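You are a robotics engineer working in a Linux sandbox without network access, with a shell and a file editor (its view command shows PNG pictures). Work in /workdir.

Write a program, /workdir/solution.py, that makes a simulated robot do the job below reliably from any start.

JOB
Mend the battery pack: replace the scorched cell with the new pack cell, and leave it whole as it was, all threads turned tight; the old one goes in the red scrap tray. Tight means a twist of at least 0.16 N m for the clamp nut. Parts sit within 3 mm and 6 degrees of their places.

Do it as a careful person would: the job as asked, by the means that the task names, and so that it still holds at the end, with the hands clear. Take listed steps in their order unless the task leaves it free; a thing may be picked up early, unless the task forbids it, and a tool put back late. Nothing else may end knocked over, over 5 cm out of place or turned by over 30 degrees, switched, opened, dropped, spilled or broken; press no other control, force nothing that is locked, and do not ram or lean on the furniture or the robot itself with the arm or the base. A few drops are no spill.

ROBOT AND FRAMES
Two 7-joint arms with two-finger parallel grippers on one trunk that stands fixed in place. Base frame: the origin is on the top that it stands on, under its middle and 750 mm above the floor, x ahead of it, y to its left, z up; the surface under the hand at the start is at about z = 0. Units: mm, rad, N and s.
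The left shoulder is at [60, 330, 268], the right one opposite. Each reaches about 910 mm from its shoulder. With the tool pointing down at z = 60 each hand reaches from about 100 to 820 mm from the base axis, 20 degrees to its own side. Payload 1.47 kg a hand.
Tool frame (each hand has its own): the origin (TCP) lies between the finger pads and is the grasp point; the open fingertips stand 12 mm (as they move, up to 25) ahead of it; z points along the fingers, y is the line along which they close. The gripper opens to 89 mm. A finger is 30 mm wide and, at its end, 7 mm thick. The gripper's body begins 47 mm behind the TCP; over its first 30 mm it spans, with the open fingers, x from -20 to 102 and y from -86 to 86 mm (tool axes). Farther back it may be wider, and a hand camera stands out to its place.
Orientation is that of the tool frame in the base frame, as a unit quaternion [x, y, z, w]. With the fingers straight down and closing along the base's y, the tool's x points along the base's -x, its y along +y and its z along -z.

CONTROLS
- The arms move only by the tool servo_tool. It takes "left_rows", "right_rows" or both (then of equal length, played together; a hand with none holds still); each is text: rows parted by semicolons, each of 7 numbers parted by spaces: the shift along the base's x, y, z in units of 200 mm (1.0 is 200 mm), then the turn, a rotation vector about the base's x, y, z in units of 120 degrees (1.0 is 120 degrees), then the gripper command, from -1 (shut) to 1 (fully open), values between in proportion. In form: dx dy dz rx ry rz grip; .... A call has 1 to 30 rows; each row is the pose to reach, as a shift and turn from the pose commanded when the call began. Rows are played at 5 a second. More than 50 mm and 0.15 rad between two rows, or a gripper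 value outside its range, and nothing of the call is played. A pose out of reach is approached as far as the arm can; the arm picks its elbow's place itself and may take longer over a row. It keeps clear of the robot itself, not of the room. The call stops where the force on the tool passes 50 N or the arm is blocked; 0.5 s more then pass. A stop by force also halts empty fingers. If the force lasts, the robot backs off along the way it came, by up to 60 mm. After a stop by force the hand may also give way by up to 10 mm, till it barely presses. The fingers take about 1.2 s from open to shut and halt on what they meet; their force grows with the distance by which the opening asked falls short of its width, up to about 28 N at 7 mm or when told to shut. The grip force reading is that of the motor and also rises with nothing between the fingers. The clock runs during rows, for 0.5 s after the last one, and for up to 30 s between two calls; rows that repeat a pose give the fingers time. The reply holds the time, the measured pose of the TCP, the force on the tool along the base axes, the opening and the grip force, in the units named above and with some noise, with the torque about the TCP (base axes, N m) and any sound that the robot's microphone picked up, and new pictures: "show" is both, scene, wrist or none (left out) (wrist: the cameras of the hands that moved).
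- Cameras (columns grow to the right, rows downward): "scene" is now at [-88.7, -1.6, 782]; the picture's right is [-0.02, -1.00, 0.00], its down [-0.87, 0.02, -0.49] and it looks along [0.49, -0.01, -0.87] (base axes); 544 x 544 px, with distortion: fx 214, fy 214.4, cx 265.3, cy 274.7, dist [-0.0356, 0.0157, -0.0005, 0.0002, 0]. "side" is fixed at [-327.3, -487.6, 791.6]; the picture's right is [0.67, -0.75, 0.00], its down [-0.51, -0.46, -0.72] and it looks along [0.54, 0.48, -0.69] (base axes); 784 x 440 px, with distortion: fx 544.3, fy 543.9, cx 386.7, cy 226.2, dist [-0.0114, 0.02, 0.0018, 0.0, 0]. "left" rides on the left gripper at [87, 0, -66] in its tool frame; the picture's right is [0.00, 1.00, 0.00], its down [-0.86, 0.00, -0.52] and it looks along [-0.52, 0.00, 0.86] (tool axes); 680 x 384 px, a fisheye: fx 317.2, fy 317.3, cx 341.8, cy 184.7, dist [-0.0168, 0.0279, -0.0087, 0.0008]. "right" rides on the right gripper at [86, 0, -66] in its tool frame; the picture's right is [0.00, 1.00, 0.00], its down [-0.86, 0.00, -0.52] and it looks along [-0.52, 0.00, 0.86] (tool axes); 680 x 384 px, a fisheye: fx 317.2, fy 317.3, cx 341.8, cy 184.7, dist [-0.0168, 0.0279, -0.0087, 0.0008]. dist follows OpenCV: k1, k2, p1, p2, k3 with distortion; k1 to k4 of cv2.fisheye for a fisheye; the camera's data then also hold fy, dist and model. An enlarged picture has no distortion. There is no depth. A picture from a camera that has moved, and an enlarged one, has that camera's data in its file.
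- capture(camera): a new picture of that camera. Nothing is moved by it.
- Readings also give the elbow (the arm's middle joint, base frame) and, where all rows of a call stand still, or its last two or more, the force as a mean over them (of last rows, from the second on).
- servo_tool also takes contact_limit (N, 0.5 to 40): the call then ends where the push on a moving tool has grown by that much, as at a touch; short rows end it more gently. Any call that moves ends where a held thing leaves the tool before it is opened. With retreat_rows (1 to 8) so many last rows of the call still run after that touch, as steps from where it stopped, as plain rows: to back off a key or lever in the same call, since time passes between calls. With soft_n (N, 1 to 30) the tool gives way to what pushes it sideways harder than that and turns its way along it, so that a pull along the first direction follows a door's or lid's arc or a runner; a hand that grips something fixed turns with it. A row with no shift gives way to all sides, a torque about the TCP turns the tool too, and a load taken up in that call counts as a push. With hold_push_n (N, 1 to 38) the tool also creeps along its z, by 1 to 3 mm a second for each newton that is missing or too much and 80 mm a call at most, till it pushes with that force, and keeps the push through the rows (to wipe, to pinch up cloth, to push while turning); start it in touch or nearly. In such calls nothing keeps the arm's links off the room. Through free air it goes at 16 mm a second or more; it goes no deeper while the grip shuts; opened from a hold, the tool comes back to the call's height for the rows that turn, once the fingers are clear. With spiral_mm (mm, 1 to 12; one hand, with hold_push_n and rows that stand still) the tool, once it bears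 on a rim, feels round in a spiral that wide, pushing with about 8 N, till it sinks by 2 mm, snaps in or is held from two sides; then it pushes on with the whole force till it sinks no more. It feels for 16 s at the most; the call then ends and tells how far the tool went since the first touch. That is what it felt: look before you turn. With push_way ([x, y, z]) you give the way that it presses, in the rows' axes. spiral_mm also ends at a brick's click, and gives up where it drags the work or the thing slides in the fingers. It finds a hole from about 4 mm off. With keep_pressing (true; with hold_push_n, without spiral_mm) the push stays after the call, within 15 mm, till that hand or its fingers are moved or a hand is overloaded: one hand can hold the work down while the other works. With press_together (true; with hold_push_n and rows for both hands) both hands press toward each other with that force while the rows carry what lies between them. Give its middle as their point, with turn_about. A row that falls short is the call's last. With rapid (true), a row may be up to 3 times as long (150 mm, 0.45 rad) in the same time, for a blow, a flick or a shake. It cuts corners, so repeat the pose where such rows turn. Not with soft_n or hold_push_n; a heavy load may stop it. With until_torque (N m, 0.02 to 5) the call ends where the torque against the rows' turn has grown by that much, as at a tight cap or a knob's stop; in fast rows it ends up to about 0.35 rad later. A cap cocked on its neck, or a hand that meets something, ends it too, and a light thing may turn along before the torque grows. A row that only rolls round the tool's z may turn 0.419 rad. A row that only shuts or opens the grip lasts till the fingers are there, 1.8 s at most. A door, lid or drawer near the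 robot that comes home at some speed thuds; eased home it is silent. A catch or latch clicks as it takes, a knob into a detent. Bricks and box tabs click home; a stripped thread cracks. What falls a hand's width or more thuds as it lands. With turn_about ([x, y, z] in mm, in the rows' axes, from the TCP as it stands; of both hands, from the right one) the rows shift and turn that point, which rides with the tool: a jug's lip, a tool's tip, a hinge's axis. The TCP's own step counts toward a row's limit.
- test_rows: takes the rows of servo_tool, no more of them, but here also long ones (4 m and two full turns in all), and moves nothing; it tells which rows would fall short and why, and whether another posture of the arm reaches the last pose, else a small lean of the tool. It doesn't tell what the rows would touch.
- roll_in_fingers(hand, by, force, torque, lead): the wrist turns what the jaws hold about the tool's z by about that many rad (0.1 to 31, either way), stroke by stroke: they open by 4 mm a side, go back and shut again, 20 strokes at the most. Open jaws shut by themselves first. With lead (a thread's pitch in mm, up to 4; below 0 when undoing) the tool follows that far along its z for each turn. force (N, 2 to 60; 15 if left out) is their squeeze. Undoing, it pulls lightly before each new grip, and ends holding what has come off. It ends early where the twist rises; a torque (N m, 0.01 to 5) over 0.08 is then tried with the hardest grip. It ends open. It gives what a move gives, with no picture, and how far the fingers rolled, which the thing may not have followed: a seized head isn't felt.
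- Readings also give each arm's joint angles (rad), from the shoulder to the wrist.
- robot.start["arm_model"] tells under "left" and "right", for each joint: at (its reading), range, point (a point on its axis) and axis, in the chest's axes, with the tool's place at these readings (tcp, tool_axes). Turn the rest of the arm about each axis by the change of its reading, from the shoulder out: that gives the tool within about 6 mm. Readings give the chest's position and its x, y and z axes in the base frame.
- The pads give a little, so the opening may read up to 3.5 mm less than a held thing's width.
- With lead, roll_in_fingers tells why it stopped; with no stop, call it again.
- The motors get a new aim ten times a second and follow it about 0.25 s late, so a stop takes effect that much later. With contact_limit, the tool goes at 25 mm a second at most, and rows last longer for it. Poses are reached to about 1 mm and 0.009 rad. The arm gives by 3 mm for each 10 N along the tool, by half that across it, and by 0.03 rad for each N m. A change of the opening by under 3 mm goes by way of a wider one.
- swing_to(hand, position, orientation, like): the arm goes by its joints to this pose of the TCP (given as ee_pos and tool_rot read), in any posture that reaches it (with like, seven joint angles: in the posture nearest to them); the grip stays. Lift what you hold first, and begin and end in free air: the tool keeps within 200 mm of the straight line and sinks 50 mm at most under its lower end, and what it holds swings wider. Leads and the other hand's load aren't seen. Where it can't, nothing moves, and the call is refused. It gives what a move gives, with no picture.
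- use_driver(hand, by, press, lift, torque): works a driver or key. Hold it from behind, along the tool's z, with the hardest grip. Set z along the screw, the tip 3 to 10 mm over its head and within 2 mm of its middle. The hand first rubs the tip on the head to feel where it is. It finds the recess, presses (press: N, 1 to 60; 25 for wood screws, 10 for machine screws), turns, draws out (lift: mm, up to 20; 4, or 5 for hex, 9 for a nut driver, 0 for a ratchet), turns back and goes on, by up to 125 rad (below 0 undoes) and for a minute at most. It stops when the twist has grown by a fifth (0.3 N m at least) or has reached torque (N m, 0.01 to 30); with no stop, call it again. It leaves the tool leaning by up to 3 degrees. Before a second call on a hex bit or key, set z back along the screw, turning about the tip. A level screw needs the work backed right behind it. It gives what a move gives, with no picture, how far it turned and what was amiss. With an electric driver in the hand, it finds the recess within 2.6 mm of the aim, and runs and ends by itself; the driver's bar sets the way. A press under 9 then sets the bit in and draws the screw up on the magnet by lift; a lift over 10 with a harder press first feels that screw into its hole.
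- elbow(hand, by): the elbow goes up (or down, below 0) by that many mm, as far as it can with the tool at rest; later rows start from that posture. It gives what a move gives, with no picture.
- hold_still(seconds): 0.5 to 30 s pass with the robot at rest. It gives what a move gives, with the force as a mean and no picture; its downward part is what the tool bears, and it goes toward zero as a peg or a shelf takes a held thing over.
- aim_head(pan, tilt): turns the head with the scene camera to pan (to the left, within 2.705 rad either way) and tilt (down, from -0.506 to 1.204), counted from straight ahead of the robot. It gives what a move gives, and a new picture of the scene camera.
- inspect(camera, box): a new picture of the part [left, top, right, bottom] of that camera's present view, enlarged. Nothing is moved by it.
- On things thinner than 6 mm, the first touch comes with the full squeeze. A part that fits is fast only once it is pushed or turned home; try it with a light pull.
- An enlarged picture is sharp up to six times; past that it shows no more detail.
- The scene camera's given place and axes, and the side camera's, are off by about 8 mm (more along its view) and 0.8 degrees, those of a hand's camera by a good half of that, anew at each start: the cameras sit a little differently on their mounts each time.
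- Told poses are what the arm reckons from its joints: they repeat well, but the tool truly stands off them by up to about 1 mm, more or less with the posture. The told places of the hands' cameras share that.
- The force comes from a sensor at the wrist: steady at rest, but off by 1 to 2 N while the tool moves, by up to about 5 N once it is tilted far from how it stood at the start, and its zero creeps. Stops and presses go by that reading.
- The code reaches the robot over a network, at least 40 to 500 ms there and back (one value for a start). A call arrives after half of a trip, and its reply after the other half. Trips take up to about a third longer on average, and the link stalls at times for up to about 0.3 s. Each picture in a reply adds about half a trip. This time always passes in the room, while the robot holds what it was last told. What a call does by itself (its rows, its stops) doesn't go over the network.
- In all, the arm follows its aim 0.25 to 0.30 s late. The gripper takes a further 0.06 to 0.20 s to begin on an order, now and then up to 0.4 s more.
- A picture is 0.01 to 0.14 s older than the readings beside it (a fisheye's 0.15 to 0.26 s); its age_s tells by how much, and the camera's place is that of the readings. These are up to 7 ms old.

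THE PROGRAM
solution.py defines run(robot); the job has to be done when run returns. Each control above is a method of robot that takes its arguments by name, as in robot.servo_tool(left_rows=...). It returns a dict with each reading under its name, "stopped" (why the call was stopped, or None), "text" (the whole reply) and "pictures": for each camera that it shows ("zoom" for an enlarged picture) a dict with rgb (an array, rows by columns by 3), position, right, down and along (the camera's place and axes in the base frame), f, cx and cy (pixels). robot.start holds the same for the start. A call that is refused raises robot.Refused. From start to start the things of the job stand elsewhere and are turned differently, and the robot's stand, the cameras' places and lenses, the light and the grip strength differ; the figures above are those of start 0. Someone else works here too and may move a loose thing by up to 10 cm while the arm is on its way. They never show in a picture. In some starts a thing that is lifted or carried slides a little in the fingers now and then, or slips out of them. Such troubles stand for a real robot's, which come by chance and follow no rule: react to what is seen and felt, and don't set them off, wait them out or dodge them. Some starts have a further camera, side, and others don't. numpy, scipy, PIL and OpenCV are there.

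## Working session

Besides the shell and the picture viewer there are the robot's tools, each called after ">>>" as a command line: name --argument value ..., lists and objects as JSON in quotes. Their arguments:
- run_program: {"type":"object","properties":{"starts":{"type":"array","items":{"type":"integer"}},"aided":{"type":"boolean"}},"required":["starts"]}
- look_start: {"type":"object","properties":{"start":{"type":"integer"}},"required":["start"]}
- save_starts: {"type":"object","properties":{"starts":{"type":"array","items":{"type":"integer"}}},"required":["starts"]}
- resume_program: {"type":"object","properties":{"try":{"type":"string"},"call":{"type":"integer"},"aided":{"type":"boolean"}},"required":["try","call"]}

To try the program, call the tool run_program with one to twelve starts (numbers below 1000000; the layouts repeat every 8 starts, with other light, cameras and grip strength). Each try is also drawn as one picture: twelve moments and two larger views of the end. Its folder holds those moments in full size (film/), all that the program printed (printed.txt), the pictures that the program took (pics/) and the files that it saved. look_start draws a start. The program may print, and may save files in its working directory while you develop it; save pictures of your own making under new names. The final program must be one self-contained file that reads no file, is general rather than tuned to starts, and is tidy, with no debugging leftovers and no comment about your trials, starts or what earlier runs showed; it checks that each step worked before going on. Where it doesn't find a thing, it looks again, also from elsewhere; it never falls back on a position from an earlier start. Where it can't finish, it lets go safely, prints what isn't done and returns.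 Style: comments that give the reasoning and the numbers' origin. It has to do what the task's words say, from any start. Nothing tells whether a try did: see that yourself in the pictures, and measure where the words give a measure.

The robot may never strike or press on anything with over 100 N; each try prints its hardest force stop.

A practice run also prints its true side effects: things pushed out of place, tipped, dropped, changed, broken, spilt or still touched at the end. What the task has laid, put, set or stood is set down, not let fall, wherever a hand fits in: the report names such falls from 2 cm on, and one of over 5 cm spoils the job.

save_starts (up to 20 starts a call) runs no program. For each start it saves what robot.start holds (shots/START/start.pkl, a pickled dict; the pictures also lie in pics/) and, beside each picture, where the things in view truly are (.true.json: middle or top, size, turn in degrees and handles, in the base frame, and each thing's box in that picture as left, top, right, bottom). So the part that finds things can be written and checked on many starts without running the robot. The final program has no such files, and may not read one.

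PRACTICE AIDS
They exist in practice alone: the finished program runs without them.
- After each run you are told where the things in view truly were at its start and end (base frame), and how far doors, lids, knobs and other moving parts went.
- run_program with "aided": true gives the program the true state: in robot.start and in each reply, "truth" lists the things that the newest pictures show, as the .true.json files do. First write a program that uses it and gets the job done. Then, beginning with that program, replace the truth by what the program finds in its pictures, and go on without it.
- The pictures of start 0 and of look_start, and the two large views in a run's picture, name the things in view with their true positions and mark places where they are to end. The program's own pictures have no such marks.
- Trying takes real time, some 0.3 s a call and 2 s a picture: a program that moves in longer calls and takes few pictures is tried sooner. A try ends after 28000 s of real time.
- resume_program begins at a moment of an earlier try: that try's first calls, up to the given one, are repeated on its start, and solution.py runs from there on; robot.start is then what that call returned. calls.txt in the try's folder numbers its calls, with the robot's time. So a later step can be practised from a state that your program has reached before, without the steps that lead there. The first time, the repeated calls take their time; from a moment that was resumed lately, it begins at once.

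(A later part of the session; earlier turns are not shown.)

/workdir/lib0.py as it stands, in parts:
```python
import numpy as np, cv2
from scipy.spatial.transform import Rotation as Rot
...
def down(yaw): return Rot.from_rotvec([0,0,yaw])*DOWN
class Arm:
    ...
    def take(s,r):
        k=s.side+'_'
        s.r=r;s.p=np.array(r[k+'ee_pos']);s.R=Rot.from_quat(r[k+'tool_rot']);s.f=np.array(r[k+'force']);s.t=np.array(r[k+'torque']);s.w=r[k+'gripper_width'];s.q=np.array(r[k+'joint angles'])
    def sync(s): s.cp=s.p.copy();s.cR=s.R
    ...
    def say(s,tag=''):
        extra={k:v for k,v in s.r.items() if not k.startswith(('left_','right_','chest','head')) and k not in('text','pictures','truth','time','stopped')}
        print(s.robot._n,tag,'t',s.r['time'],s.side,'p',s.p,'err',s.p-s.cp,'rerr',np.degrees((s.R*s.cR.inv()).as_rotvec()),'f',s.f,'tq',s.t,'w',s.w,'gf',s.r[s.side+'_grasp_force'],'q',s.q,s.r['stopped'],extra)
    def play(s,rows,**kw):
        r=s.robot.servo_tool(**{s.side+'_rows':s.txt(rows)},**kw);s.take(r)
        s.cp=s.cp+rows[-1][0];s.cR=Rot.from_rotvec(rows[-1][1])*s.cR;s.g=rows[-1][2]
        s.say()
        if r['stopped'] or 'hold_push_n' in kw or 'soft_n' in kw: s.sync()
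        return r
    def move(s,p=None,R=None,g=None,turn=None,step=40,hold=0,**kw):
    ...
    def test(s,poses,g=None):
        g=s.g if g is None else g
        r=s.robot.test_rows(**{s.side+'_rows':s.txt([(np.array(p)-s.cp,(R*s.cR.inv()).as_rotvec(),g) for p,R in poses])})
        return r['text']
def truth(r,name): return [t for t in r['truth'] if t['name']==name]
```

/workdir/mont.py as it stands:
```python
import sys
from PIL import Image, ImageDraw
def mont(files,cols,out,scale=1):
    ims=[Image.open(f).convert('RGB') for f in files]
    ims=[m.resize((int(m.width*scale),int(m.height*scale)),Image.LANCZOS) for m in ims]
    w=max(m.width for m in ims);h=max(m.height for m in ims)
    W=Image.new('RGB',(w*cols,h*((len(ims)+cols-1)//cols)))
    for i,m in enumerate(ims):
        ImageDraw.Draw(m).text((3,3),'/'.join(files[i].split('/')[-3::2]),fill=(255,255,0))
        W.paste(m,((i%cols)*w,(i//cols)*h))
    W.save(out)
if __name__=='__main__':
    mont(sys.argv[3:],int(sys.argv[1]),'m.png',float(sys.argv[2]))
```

View /workdir/m.png

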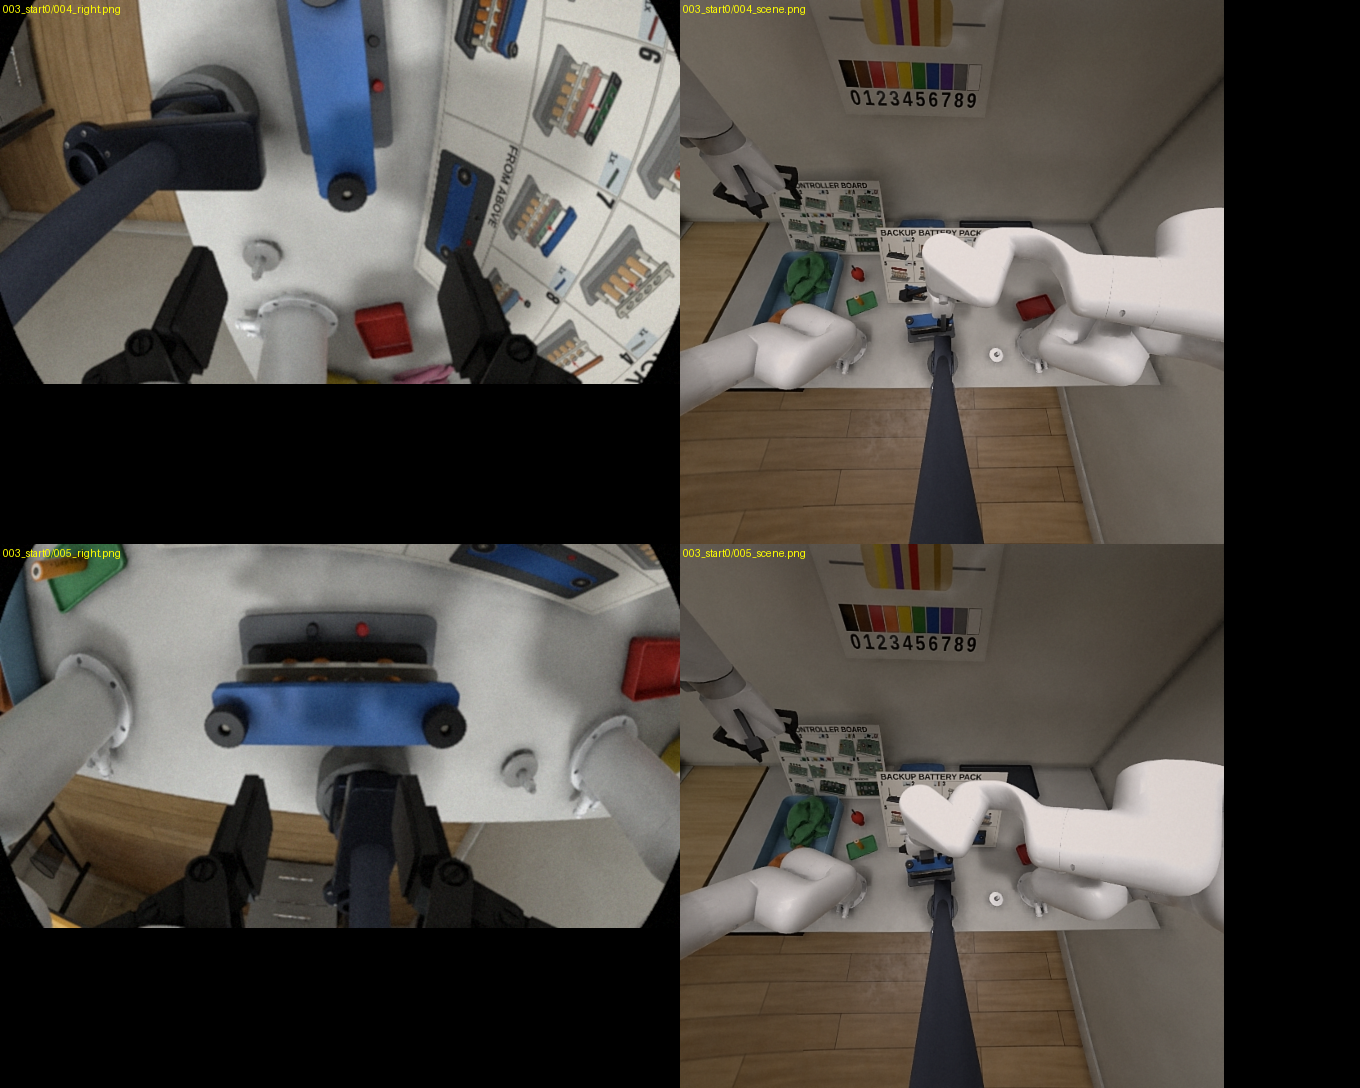

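```bash
cd /workdir; sed -i "s/('left_','right_','chest','head')/('left','right','chest','head')/" lib0.py; cat > e.py <<'E'
def run(robot):
    R=Arm(robot,'right');L=Arm(robot,'left')
    L.move([400,200,360]);L.move([330,420,400],turn=0.5)
    R.move([400,-200,350]);R.move([200,-100,350],turn=-1.57)
    R.move([120,-20,220],down(np.radians(-89)),g=50,hold=2,show='wrist')
    for x,y in [(125,43),(125,14),(125,30),(108,-10),(108,-23),(108,-35),(108,-45),(108,-55),(108,30)]:
      for g in (50,26):
        print(x,y,g,R.test([([x,y,z],down(np.radians(-89))) for z in (200,150,135,125,115,105,100,95,90,80)],g))
    R.move([110,-74,180],g=40,hold=2,show='wrist')
    robot.inspect(camera='right',box=[240,40,440,200])
    R.move([110,-74,135],g=40,hold=2,show='wrist',contact_limit=5)
    robot.inspect(camera='side',box=[280,150,480,320])
    r=robot.roll_in_fingers(hand='right',by=-6.3,force=30,lead=-1.0);R.take(r);R.say();print(r['text'], r.get('truth'))
    r=robot.capture(camera='right');print(truth(r,'clamp nut'))
    r=robot.roll_in_fingers(hand='right',by=-31,force=30,lead=-1.0);R.take(r);R.say();print(r['text'])
    r=robot.capture(camera='right');print(truth(r,'clamp nut'))
    robot.inspect(camera='side',box=[280,150,480,320])
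E
cat lib0.py e.py > solution.py
```

```text
(no output)
```

>>> run_program --starts '[3]' --aided true

```text
start 3: the program ran to its end; ended at 121 s after 32 calls; force stops 0; side effects: none; picture: runs/004_start3/film.png
truly, at the start (base frame, mm): battery pack base middle [108.0, -10.0, 59.0], turned -89.0 degrees; pack cell middle [107.0, 29.0, 42.0], turned -89.0 degrees; pack cell middle [108.0, 3.0, 42.0], turned -89.0 degrees; pack cell middle [201.0, 337.0, 37.0], turned -112.0 degrees; pack cell middle [109.0, -49.0, 42.0], turned -89.0 degrees; cell spacer middle [108.0, -10.0, 60.0], turned -89.0 degrees; copper bus bar middle [108.0, -10.0, 78.0], turned -89.0 degrees; pressure pad middle [108.0, -10.0, 85.0], turned -89.0 degrees; protection board middle [108.0, -10.0, 94.0], turned -89.0 degrees; pack lid middle [108.0, -10.0, 102.0], turned -89.0 degrees; clamp nut middle [106.0, 54.0, 114.0], turned -89.0 degrees; clamp nut middle [110.0, -74.0, 114.0], turned -89.0 degrees; scorched cell middle [108.0, -23.0, 42.0], turned -89.0 degrees; red scrap tray top [204.0, -347.0, 4.0], turned -64.0 degrees; folded t-shirt middle [540.0, 98.0, 31.0], turned 1.0 degrees; leaflet middle [301.0, -9.0, 133.0], turned -89.0 degrees
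truly, at the end (base frame, mm): battery pack base middle [108.0, -12.0, 59.0], turned -88.0 degrees; pack cell middle [107.0, 27.0, 43.0], turned -88.0 degrees; pack cell middle [108.0, 1.0, 43.0], turned -88.0 degrees; pack cell middle [201.0, 337.0, 37.0], turned -112.0 degrees; pack cell middle [109.0, -51.0, 43.0], turned -88.0 degrees; cell spacer middle [108.0, -12.0, 60.0], turned -88.0 degrees; copper bus bar middle [108.0, -12.0, 78.0], turned -88.0 degrees; pressure pad middle [108.0, -12.0, 85.0], turned -88.0 degrees; protection board middle [108.0, -12.0, 95.0], turned -88.0 degrees; pack lid middle [108.0, -12.0, 102.0], turned -88.0 degrees; clamp nut middle [107.0, 52.0, 114.0], turned -88.0 degrees; clamp nut middle [110.0, -76.0, 118.0], turned 102.0 degrees; scorched cell middle [109.0, -25.0, 43.0], turned -88.0 degrees; red scrap tray top [204.0, -347.0, 4.0], turned -64.0 degrees; output flange middle [28.0, -185.0, 25.0], turned -102.0 degrees; leaflet middle [301.0, -9.0, 133.0], turned -89.0 degrees
.0, 40.0, 10.0], 'yaw': -88.0, 'tilt': 0, 'foot_top_z': [97.0, 107.0]}, {'name': 'clamp nut', 'centre': [106.0, 53.0, 114.0], 'size': [26.0, 26.0, 15.0], 'yaw': -88.0, 'tilt': 0, 'foot_top_z': [107.0, 122.0]}, {'name': 'clamp nut', 'centre': [110.0, -75.0, 115.0], 'size': [26.0, 26.0, 15.0], 'yaw': -87.0, 'tilt': 0, 'foot_top_z': [108.0, 123.0]}, {'name': 'scorched cell', 'centre': [109.0, -24.0, 43.0], 'size': [18.0, 18.0, 65.0], 'yaw': -88.0, 'tilt': 0, 'foot_top_z': [10.0, 75.0]}, {'name': 'red scrap tray', 'top': [204.0, -347.0, 4.0], 'size': [122.0, 68.0], 'yaw': -64.0}, {'name': 'output flange', 'centre': [28.0, -185.0, 25.0], 'size': [48.0, 48.0, 49.0], 'yaw': -102.0, 'tilt': 0, 'foot_top_z': [0.0, 49.0]}, {'name': 'leaflet', 'centre': [301.0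, -9.0, 133.0], 'size': [420.0, 193.0, 265.0], 'yaw': -89.0, 'tilt': 0, 'foot_top_z': [0.0, 265.0]}]
[{'name': 'clamp nut', 'centre': [106.0, 53.0, 114.0], 'size': [26.0, 26.0, 15.0], 'yaw': -88.0, 'tilt': 0, 'foot_top_z': [107.0, 122.0]}, {'name': 'clamp nut', 'centre': [110.0, -75.0, 115.0], 'size': [26.0, 26.0, 15.0], 'yaw': -87.0, 'tilt': 0, 'foot_top_z': [108.0, 123.0]}]
31  t 120.1 right p [109.9 -75.4 138.2] err [-0.1 -1.4  3.2] rerr [   1.44    0.49 -169.23] f [0.2 0.  0.3] tq [0.01 0.03 0.  ] w 38.8 gf 0.0 q [ 2.05 -0.81 -0.69  2.85 -0.58  1.05 -3.07] None {'fingers rolled': -15.882, 'strokes': 6}
time: 120.1
left_ee_pos: [330.3, 419.1, 399.6]
left_tool_rot: [-0.248, 0.969, -0.001, -0.002]
left_force: [0.1, 0.0, 0.0]
left_mean force: [0.13, 0.07, -0.03]
left_torque: [0.0, 0.01, 0.01]
left_gripper_width: 88.8
left_grasp_force: 0.1
left_joint angles: [0.85, -0.883, -0.606, 2.049, -0.471, 1.848, -2.342]
left_elbow: [-49.1, 499.0, 486.8]
right_ee_pos: [109.9, -75.4, 138.2]
right_tool_rot: [0.776, -0.631, 0.004, -0.008]
right_force: [0.2, 0.0, 0.3]
right_mean force: [0.29, -0.03, 0.36]
right_torque: [0.01, 0.03, 0.0]
right_gripper_width: 38.8
right_grasp_force: 0.0
right_joint angles: [2.051, -0.815, -0.689, 2.852, -0.583, 1.047, -3.068]
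right_elbow: [175.1, -479.0, 498.0]
chest position: [0.1, 0.0, 267.9]
chest axes: [[1.0, 0.0, 0.0], [0.0, 1.0, 0.0], [0.0, 0.0, 1.0]]
head pan, tilt: [-0.024, 1.236]
fingers rolled: -15.882
strokes: 6
[{'name': 'clamp nut', 'centre': [107.0, 52.0, 114.0], 'size': [26.0, 26.0, 15.0], 'yaw': -88.0, 'tilt': 0, 'foot_top_z': [107.0, 122.0]}, {'name': 'clamp nut', 'centre': [110.0, -76.0, 118.0], 'size': [26.0, 26.0, 15.0], 'yaw': 102.0, 'tilt': 0, 'foot_top_z': [110.0, 125.0]}]
```

```bash
cd /workdir; grep -v "^left\|^right\|^chest\|^head" runs/004_start3/printed.txt | cut -c1-330; ls runs/004_start3/pics; python3 mont.py 2 1 $(ls runs/004_start3/pics/*.png | grep -v /000)
```

```text
2  t 1.3 left p [399.7 200.2 359.8] err [-0.3  0.2 -0.2] rerr [-0.23 -0.23 -0.  ] f [-0.2  0.  -0.4] tq [ 0.   -0.02  0.  ] w 88.8 gf 0.0 q [ 1.23 -0.52 -0.64  2.03 -0.3   1.53 -2.48] None {}
3  t 4.0 left p [330.4 419.  399.7] err [ 0.4 -1.  -0.3] rerr [-0.17  0.19 -0.05] f [ 0.1 -0.2 -0.2] tq [ 0.03  0.02 -0.01] w 88.8 gf 0.1 q [ 0.85 -0.88 -0.61  2.05 -0.47  1.85 -2.34] None {}
4  t 5.0 right p [ 399.6 -200.5  351.1] err [-0.4 -0.5  1.1] rerr [ 0.12 -0.23  0.  ] f [ 0.3 -0.2  0.4] tq [ 0.03  0.05 -0.01] w 88.8 gf 0.2 q [ 1.37 -0.58 -0.73  2.06 -0.38  1.54 -2.4 ] None {}
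5  t 8.1 right p [ 200.1 -100.7  349.9] err [ 0.1 -0.7 -0.1] rerr [ 0.23 -0.44 -0.11] f [ 0.  -0.1  0.1] tq [0. 0. 0.] w 88.8 gf 0.1 q [ 1.03 -0.71  0.    2.3  -0.01  1.55 -0.55] None {}
6  t 10.2 right p [119.6 -20.8 219.6] err [-0.4 -0.8 -0.4] rerr [ 0.08 -0.08 -0.35] f [0.1 0.2 0.2] tq [-0.03  0.01  0.  ] w 50.0 gf 0.1 q [ 1.11 -0.55  0.24  2.56  0.14  1.12 -0.33] None {}
125 43 50 every row is in reach
125 43 26 every row is in reach
125 14 50 every row is in reach
125 14 26 every row is in reach
125 30 50 every row is in reach
125 30 26 every row is in reach
108 -10 50 every row is in reach
108 -10 26 every row is in reach
108 -23 50 every row is in reach
108 -23 26 every row is in reach
108 -35 50 every row is in reach
108 -35 26 every row is in reach
108 -45 50 every row is in reach
108 -45 26 every row is in reach
108 -55 50 every row is in reach
108 -55 26 every row is in reach
108 30 50 every row is in reach
108 30 26 every row is in reach
25  t 14.9 right p [109.6 -74.3 179.8] err [-0.4 -0.3 -0.2] rerr [ 0.08 -0.08 -0.35] f [ 0.5 -0.1  0.3] tq [0.01 0.07 0.  ] w 40.0 gf 0.0 q [ 1.16 -0.73  0.21  2.79  0.16  1.08 -0.34] None {}
27  t 18.1 right p [109.8 -74.7 134.9] err [-0.2 -0.7 -0.1] rerr [ 0.08 -0.08 -0.19] f [ 0.  -0.1  0.5] tq [ 0.01  0.   -0.01] w 40.0 gf 0.1 q [ 1.16 -0.65  0.23  2.88  0.18  0.91 -0.35] None {}
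29  t 44.2 right p [110.2 -74.4 135.8] err [ 0.2 -0.4  0.8] rerr [   0.25   -0.25 -178.49] f [0.2 0.  0.1] tq [0.   0.02 0.  ] w 38.8 gf 0.0 q [ 2.09 -0.81 -0.73  2.84 -0.6   1.06 -2.9 ] None {'fingers rolled': -6.301, 'strokes': 3}
time: 44.2
fingers rolled: -6.301
strokes: 3 [{'name': 'battery pack base', 'centre': [108.0, -11.0, 59.0], 'size': [170.0, 90.0, 118.0], 'yaw': -88.0, 'tilt': 0, 'foot_top_z': [0.0, 118.0]}, {'name': 'pack cell', 'centre': [107.0, 28.0, 43.0], 'size': [18.0, 18.0, 65.0], 'yaw': -88.0, 'tilt': 0, 'foot_top_z': [10.0, 75.0]}, {'name': 'pack cell', 'centre': [108.
[{'name': 'clamp nut', 'centre': [106.0, 53.0, 114.0], 'size': [26.0, 26.0, 15.0], 'yaw': -88.0, 'tilt': 0, 'foot_top_z': [107.0, 122.0]}, {'name': 'clamp nut', 'centre': [110.0, -75.0, 115.0], 'size': [26.0, 26.0, 15.0], 'yaw': -87.0, 'tilt': 0, 'foot_top_z': [108.0, 123.0]}]
31  t 120.1 right p [109.9 -75.4 138.2] err [-0.1 -1.4  3.2] rerr [   1.44    0.49 -169.23] f [0.2 0.  0.3] tq [0.01 0.03 0.  ] w 38.8 gf 0.0 q [ 2.05 -0.81 -0.69  2.85 -0.58  1.05 -3.07] None {'fingers rolled': -15.882, 'strokes': 6}
time: 120.1
fingers rolled: -15.882
strokes: 6
[{'name': 'clamp nut', 'centre': [107.0, 52.0, 114.0], 'size': [26.0, 26.0, 15.0], 'yaw': -88.0, 'tilt': 0, 'foot_top_z': [107.0, 122.0]}, {'name': 'clamp nut', 'centre': [110.0, -76.0, 118.0], 'size': [26.0, 26.0, 15.0], 'yaw': 102.0, 'tilt': 0, 'foot_top_z': [110.0, 125.0]}]
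000_left.json
000_left.png
000_right.json
000_right.png
000_scene.json
000_scene.png
000_side.json
000_side.png
006_right.json
006_right.png
026_right.json
026_right.png
027_zoom.json
027_zoom.png
028_right.json
028_right.png
030_zoom.json
030_zoom.png
033_right.json
033_right.png
036_right.json
036_right.png
037_zoom.json
037_zoom.png
```

View /workdir/m.png

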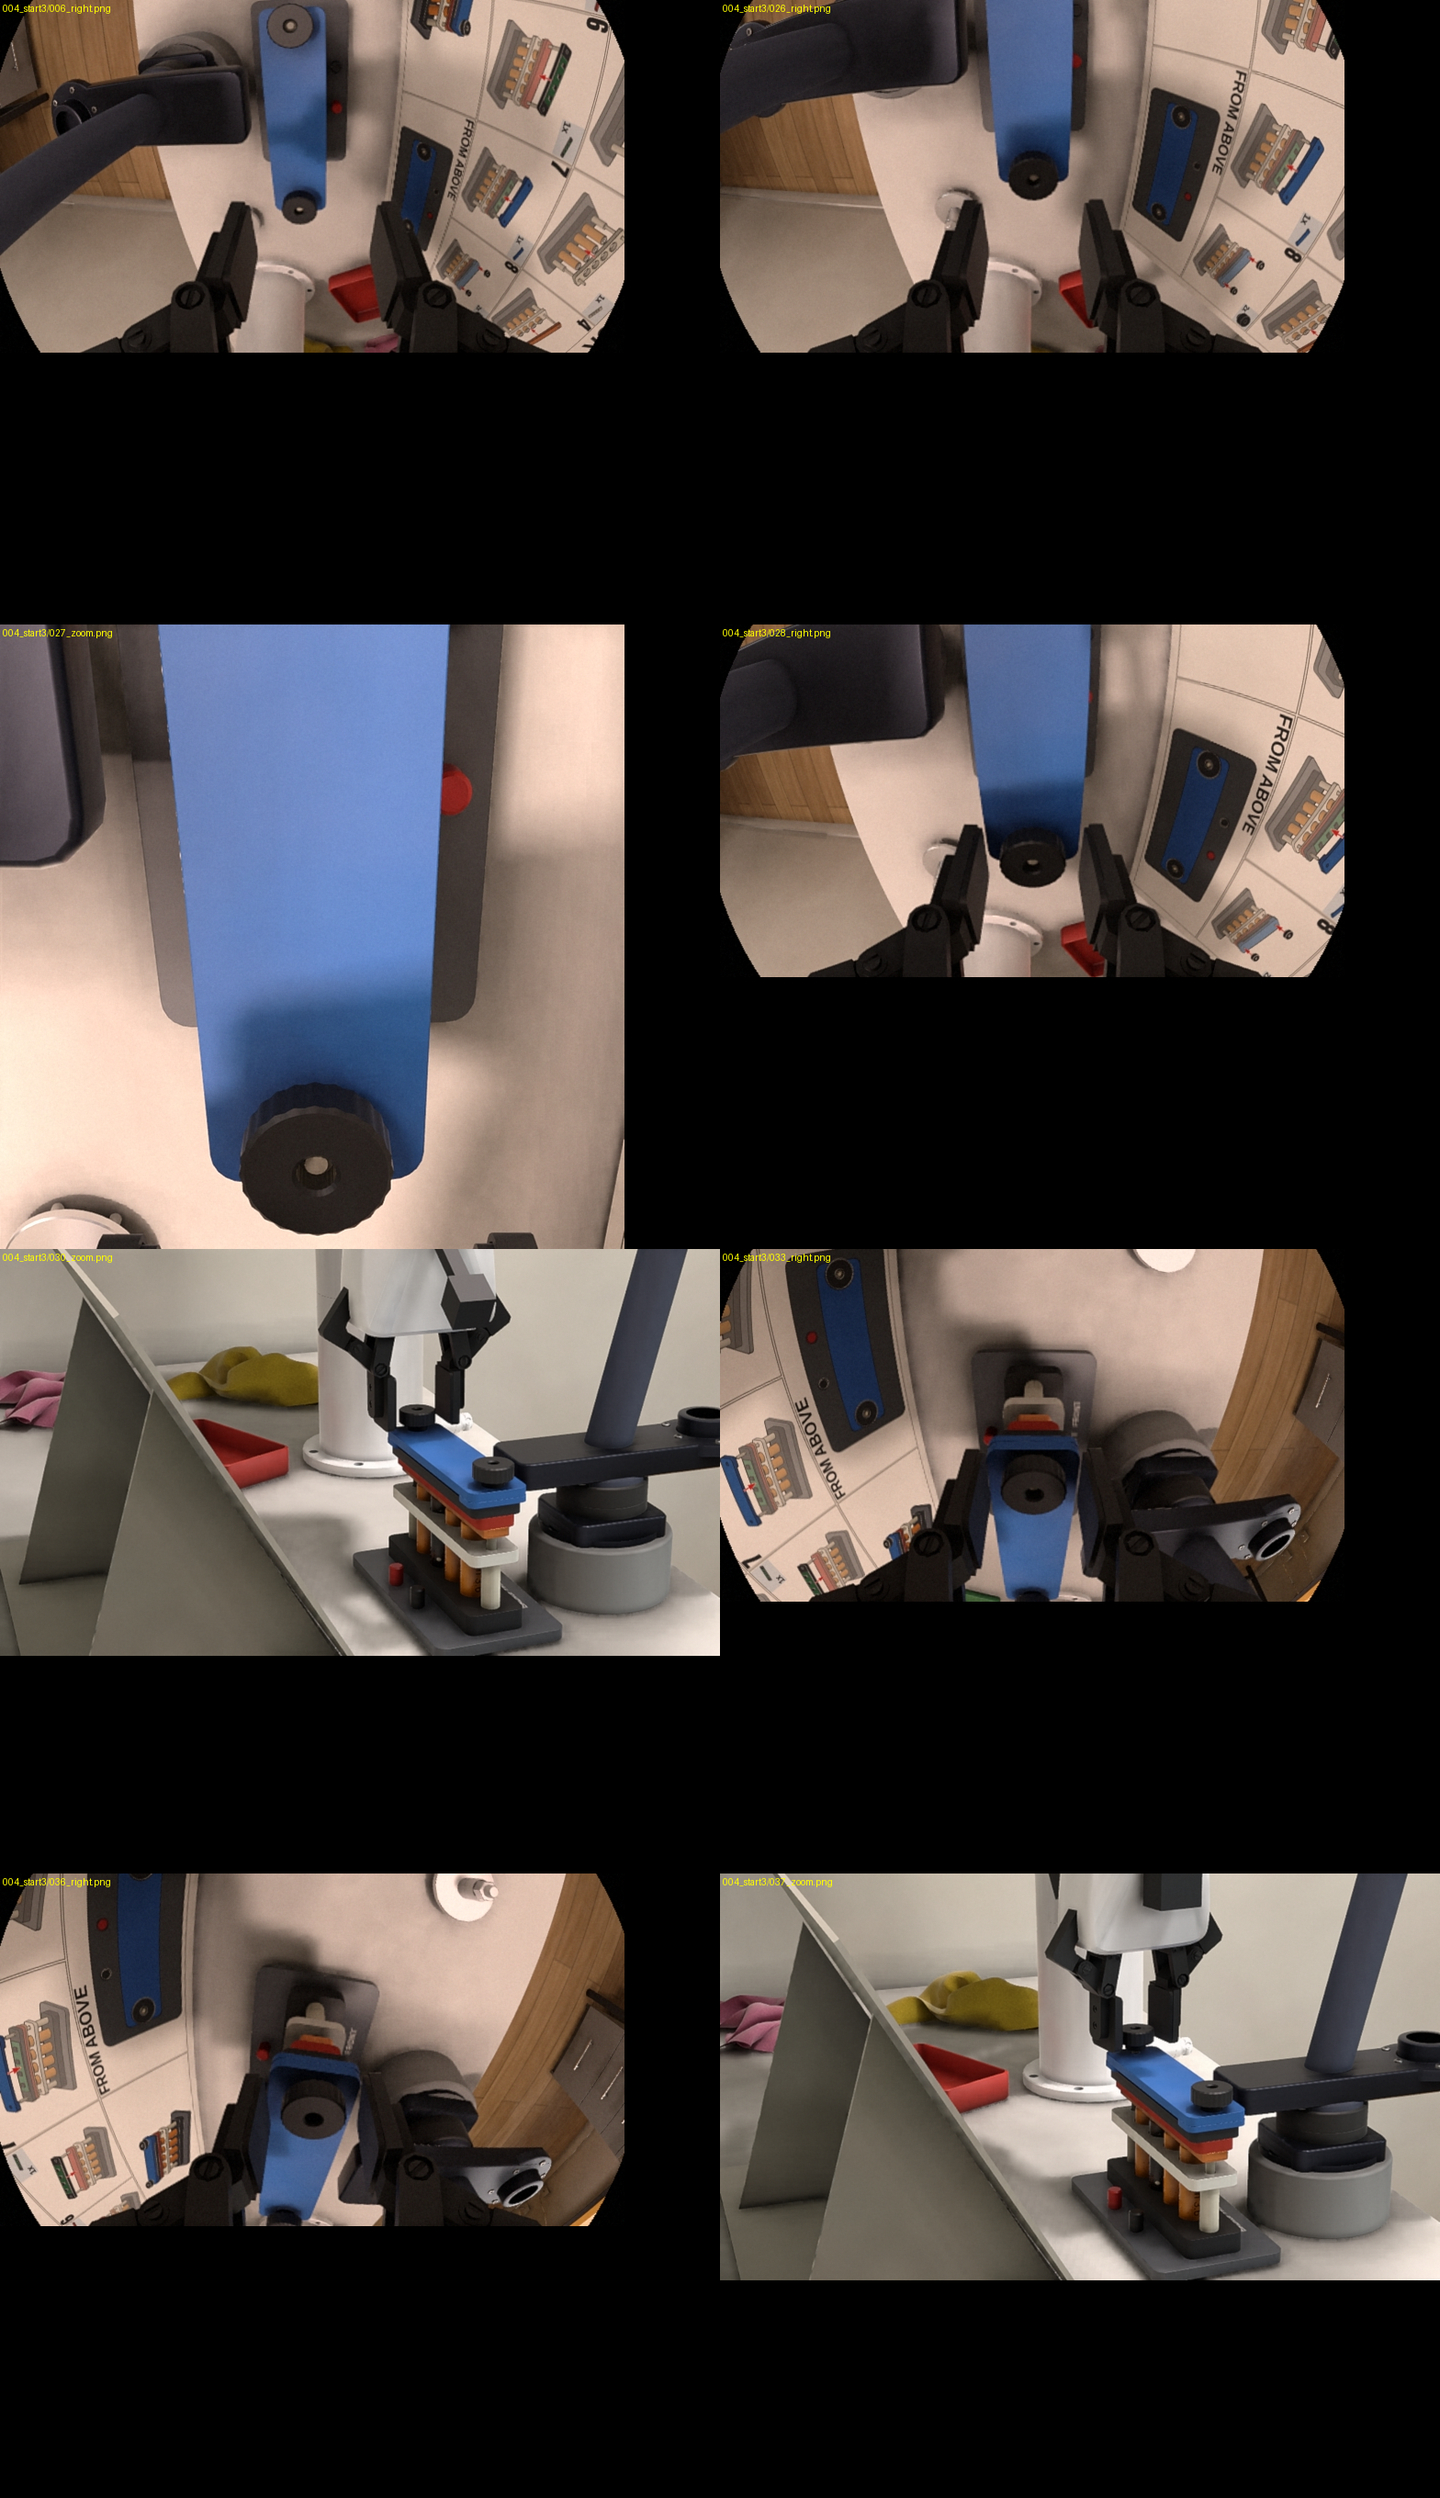

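```bash
cd /workdir; sed -i "s/print(s.robot._n,tag,/print(s.robot._n,int(time.time()-T0),tag,/; s/^import numpy as np, cv2/import numpy as np, cv2, time\nT0=time.time()/; s/s.f=np.array(r\[k+'force'\])/s.f=np.array(r.get(k+'mean force',r[k+'force']))/" lib0.py; cat > e.py <<'E'
def brief(r,*names):
    for t in r['truth']:
        if t['name'] in names: print('   ',t['name'],t['centre'],t['yaw'],t['tilt'],t['foot_top_z'])
def run(robot):
    R=Arm(robot,'right');L=Arm(robot,'left')
    L.move([400,200,360]);L.move([330,420,400],turn=0.5)
    R.move([400,-200,350]);R.move([200,-100,350],turn=-1.57)
    R.move([133,-21,200],turn=np.radians(-240+90),g=36)
    R.move([133,-21,135],hold=3,step=15)
    Z=np.array([0,0,1.]);S=np.radians(270)
    R.move(g=0,hold=3)
    for i in range(6): R.move(turn=0.1,hold=2)
    R.move(g=36);R.move(turn=-0.6)
    for k in range(14):
        r=R.play([(0*Z,0*Z,0)]+[(Z*0.75*i/12,Z*S*i/12,0) for i in list(range(1,13))+[12,12,12]],show='wrist')
        brief(r,'clamp nut','battery pack base')
        if k>=3:
            f0=R.f[2]
            R.move(R.cp+Z*1.0,hold=3)
            if R.f[2]>-1:
                r=R.move(R.cp+Z*2.0,hold=3,show='wrist');brief(r,'clamp nut','battery pack base')
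                if R.f[2]>-1: break
                R.move(R.cp-Z*2.0,hold=3)
            R.move(R.cp-Z*1.0,hold=1)
        R.play([(0*Z,0*Z,36)]+[(Z*0,-Z*S*i/12,36) for i in range(1,13)])
    r=R.move(R.cp+Z*25.0,hold=3,step=4,show='wrist');brief(r,'clamp nut','battery pack base')
    R.move(turn=-2.0)
    robot.inspect(camera='right',box=[240,140,440,340])
E
cat lib0.py e.py > solution.py
```

```text
(no output)
```

>>> run_program --starts '[0]' --aided true

```text
start 0: the program ran to its end; ended at 105 s after 43 calls; force stops 0; side effects: pack nut1 is still touched; picture: runs/005_start0/film.png
truly, at the start (base frame, mm): battery pack base middle [125.0, 43.0, 59.0], turned -83.0 degrees; pack cell middle [121.0, 81.0, 42.0], turned -83.0 degrees; pack cell middle [124.0, 56.0, 42.0], turned -83.0 degrees; pack cell middle [221.0, 313.0, 37.0], turned -66.0 degrees; pack cell middle [130.0, 4.0, 42.0], turned -83.0 degrees; cell spacer middle [125.0, 43.0, 60.0], turned -83.0 degrees; copper bus bar middle [125.0, 43.0, 78.0], turned -83.0 degrees; pressure pad middle [125.0, 43.0, 85.0], turned -83.0 degrees; protection board middle [125.0, 43.0, 94.0], turned -83.0 degrees; pack lid middle [125.0, 43.0, 102.0], turned -83.0 degrees; clamp nut middle [118.0, 106.0, 114.0], turned -83.0 degrees; clamp nut middle [133.0, -21.0, 114.0], turned -83.0 degrees; scorched cell middle [127.0, 30.0, 42.0], turned -83.0 degrees; red scrap tray top [200.0, -357.0, 4.0], turned -75.0 degrees; dust blower middle [328.0, 335.0, 56.0], turned -85.0 degrees; leaflet middle [319.0, 2.0, 133.0], turned -90.0 degrees
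truly, at the end (base frame, mm): battery pack base middle [125.0, 41.0, 59.0], turned -83.0 degrees; pack cell middle [121.0, 80.0, 43.0], turned -83.0 degrees; pack cell middle [124.0, 54.0, 43.0], turned -83.0 degrees; pack cell middle [221.0, 313.0, 37.0], turned -66.0 degrees; pack cell middle [130.0, 3.0, 43.0], turned -83.0 degrees; cell spacer middle [125.0, 41.0, 60.0], turned -83.0 degrees; copper bus bar middle [125.0, 41.0, 78.0], turned -83.0 degrees; pressure pad middle [125.0, 41.0, 85.0], turned -83.0 degrees; protection board middle [125.0, 41.0, 95.0], turned -83.0 degrees; pack lid middle [125.0, 41.0, 102.0], turned -83.0 degrees; clamp nut middle [118.0, 105.0, 114.0], turned -83.0 degrees; clamp nut middle [133.0, -21.0, 149.0], turned -160.0 degrees; scorched cell middle [127.0, 28.0, 43.0], turned -83.0 degrees; red scrap tray top [200.0, -357.0, 4.0], turned -75.0 degrees; leaflet middle [319.0, 2.0, 133.0], turned -90.0 degrees; output flange middle [28.0, -185.0, 25.0], turned -102.0 degrees
2  -1.3  -0.35] rerr [-0.08 -0.02  0.33] f [ 1.08 -3.71  2.94] tq [0.   0.   0.01] w 25.1 gf 28.3 q [ 0.97 -0.43  0.38  2.7   0.2   0.85 -2.5 ] None {}
    battery pack base [126.0, 41.0, 59.0] -83.0 0 [0.0, 118.0]
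    clamp nut [118.0, 105.0, 114.0] -83.0 0 [107.0, 122.0]
    clamp nut [133.0, -22.0, 120.0] 45.0 0 [112.0, 127.0]
36 166  t 86.9 right p [133.2 -22.2 139.9] err [ 0.2  -1.2  -1.35] rerr [-0.27 -0.19  0.11] f [ 0.04 -2.48 -1.21] tq [-0.09 -0.06  0.02] w 25.1 gf 27.4 q [ 0.96 -0.42  0.38  2.69  0.2   0.86 -2.49] None {}
37 168  t 87.9 right p [133.2 -22.2 139.9] err [ 0.2  -1.2  -0.35] rerr [-0.27 -0.19  0.11] f [ 2.3 -4.2  0.6] tq [-0.15 -0.1   0.03] w 25.1 gf 27.8 q [ 0.96 -0.42  0.38  2.69  0.2   0.86 -2.49] None {}
38 171  t 91.8 right p [132.7 -21.5 140.1] err [-0.3  -0.5  -0.15] rerr [-0.06  0.02 -0.26] f [-0.1  0.1  0.1] tq [-0.02  0.    0.02] w 36.5 gf 0.1 q [ 0.14 -0.94  1.13  2.63  0.89  1.22  1.68] None {}
39 180  t 96.2 right p [133.2 -21.7 141.2] err [ 0.2 -0.7  0.2] rerr [ 0.17 -0.07 -0.03] f [-0.48 -0.75  0.  ] tq [ 0.01 -0.07  0.01] w 25.1 gf 27.7 q [ 0.97 -0.43  0.37  2.7   0.2   0.85 -2.49] None {}
    battery pack base [125.0, 41.0, 59.0] -83.0 0 [0.0, 118.0]
    clamp nut [118.0, 105.0, 114.0] -83.0 0 [107.0, 122.0]
    clamp nut [133.0, -22.0, 121.0] -45.0 0 [113.0, 128.0]
40 183  t 97.7 right p [133.3 -21.7 141.8] err [ 0.3 -0.7 -0.2] rerr [ 0.14  0.04 -0.03] f [-0.24 -0.11 -0.01] tq [ 0.   -0.03  0.01] w 25.1 gf 28.2 q [ 0.97 -0.43  0.37  2.7   0.2   0.86 -2.49] None {}
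41 186  t 99.1 right p [133.1 -21.6 143.9] err [ 0.1 -0.6 -0.1] rerr [ 0.14  0.04 -0.03] f [-0.22  0.15 -0.28] tq [-0.02 -0.03  0.01] w 25.1 gf 27.8 q [ 0.97 -0.43  0.37  2.69  0.2   0.87 -2.49] None {}
    battery pack base [125.0, 41.0, 59.0] -83.0 0 [0.0, 118.0]
    clamp nut [118.0, 105.0, 114.0] -83.0 0 [107.0, 122.0]
    clamp nut [133.0, -22.0, 124.0] -45.0 0 [116.0, 131.0]
42 189  t 101.7 right p [133.2 -21.5 169.3] err [ 0.2 -0.5  0.3] rerr [ 0.14  0.04 -0.03] f [-0.06 -0.06 -0.25] tq [-0.01  0.    0.  ] w 25.1 gf 28.1 q [ 0.98 -0.48  0.35  2.65  0.2   0.96 -2.49] None {}
    battery pack base [125.0, 41.0, 59.0] -83.0 0 [0.0, 118.0]
    clamp nut [118.0, 105.0, 114.0] -83.0 0 [107.0, 122.0]
    clamp nut [133.0, -22.0, 149.0] -45.0 0 [141.0, 157.0]
43 193  t 105.3 right p [132.7 -21.6 169.7] err [-0.3 -0.6  0.7] rerr [-0.28 -0.02 -0.05] f [-0.3  0.2 -0.2] tq [-0.02 -0.04  0.01] w 25.1 gf 28.0 q [ 0.59 -0.6   0.71  2.63  0.44  1.03 -0.69] None {}
```

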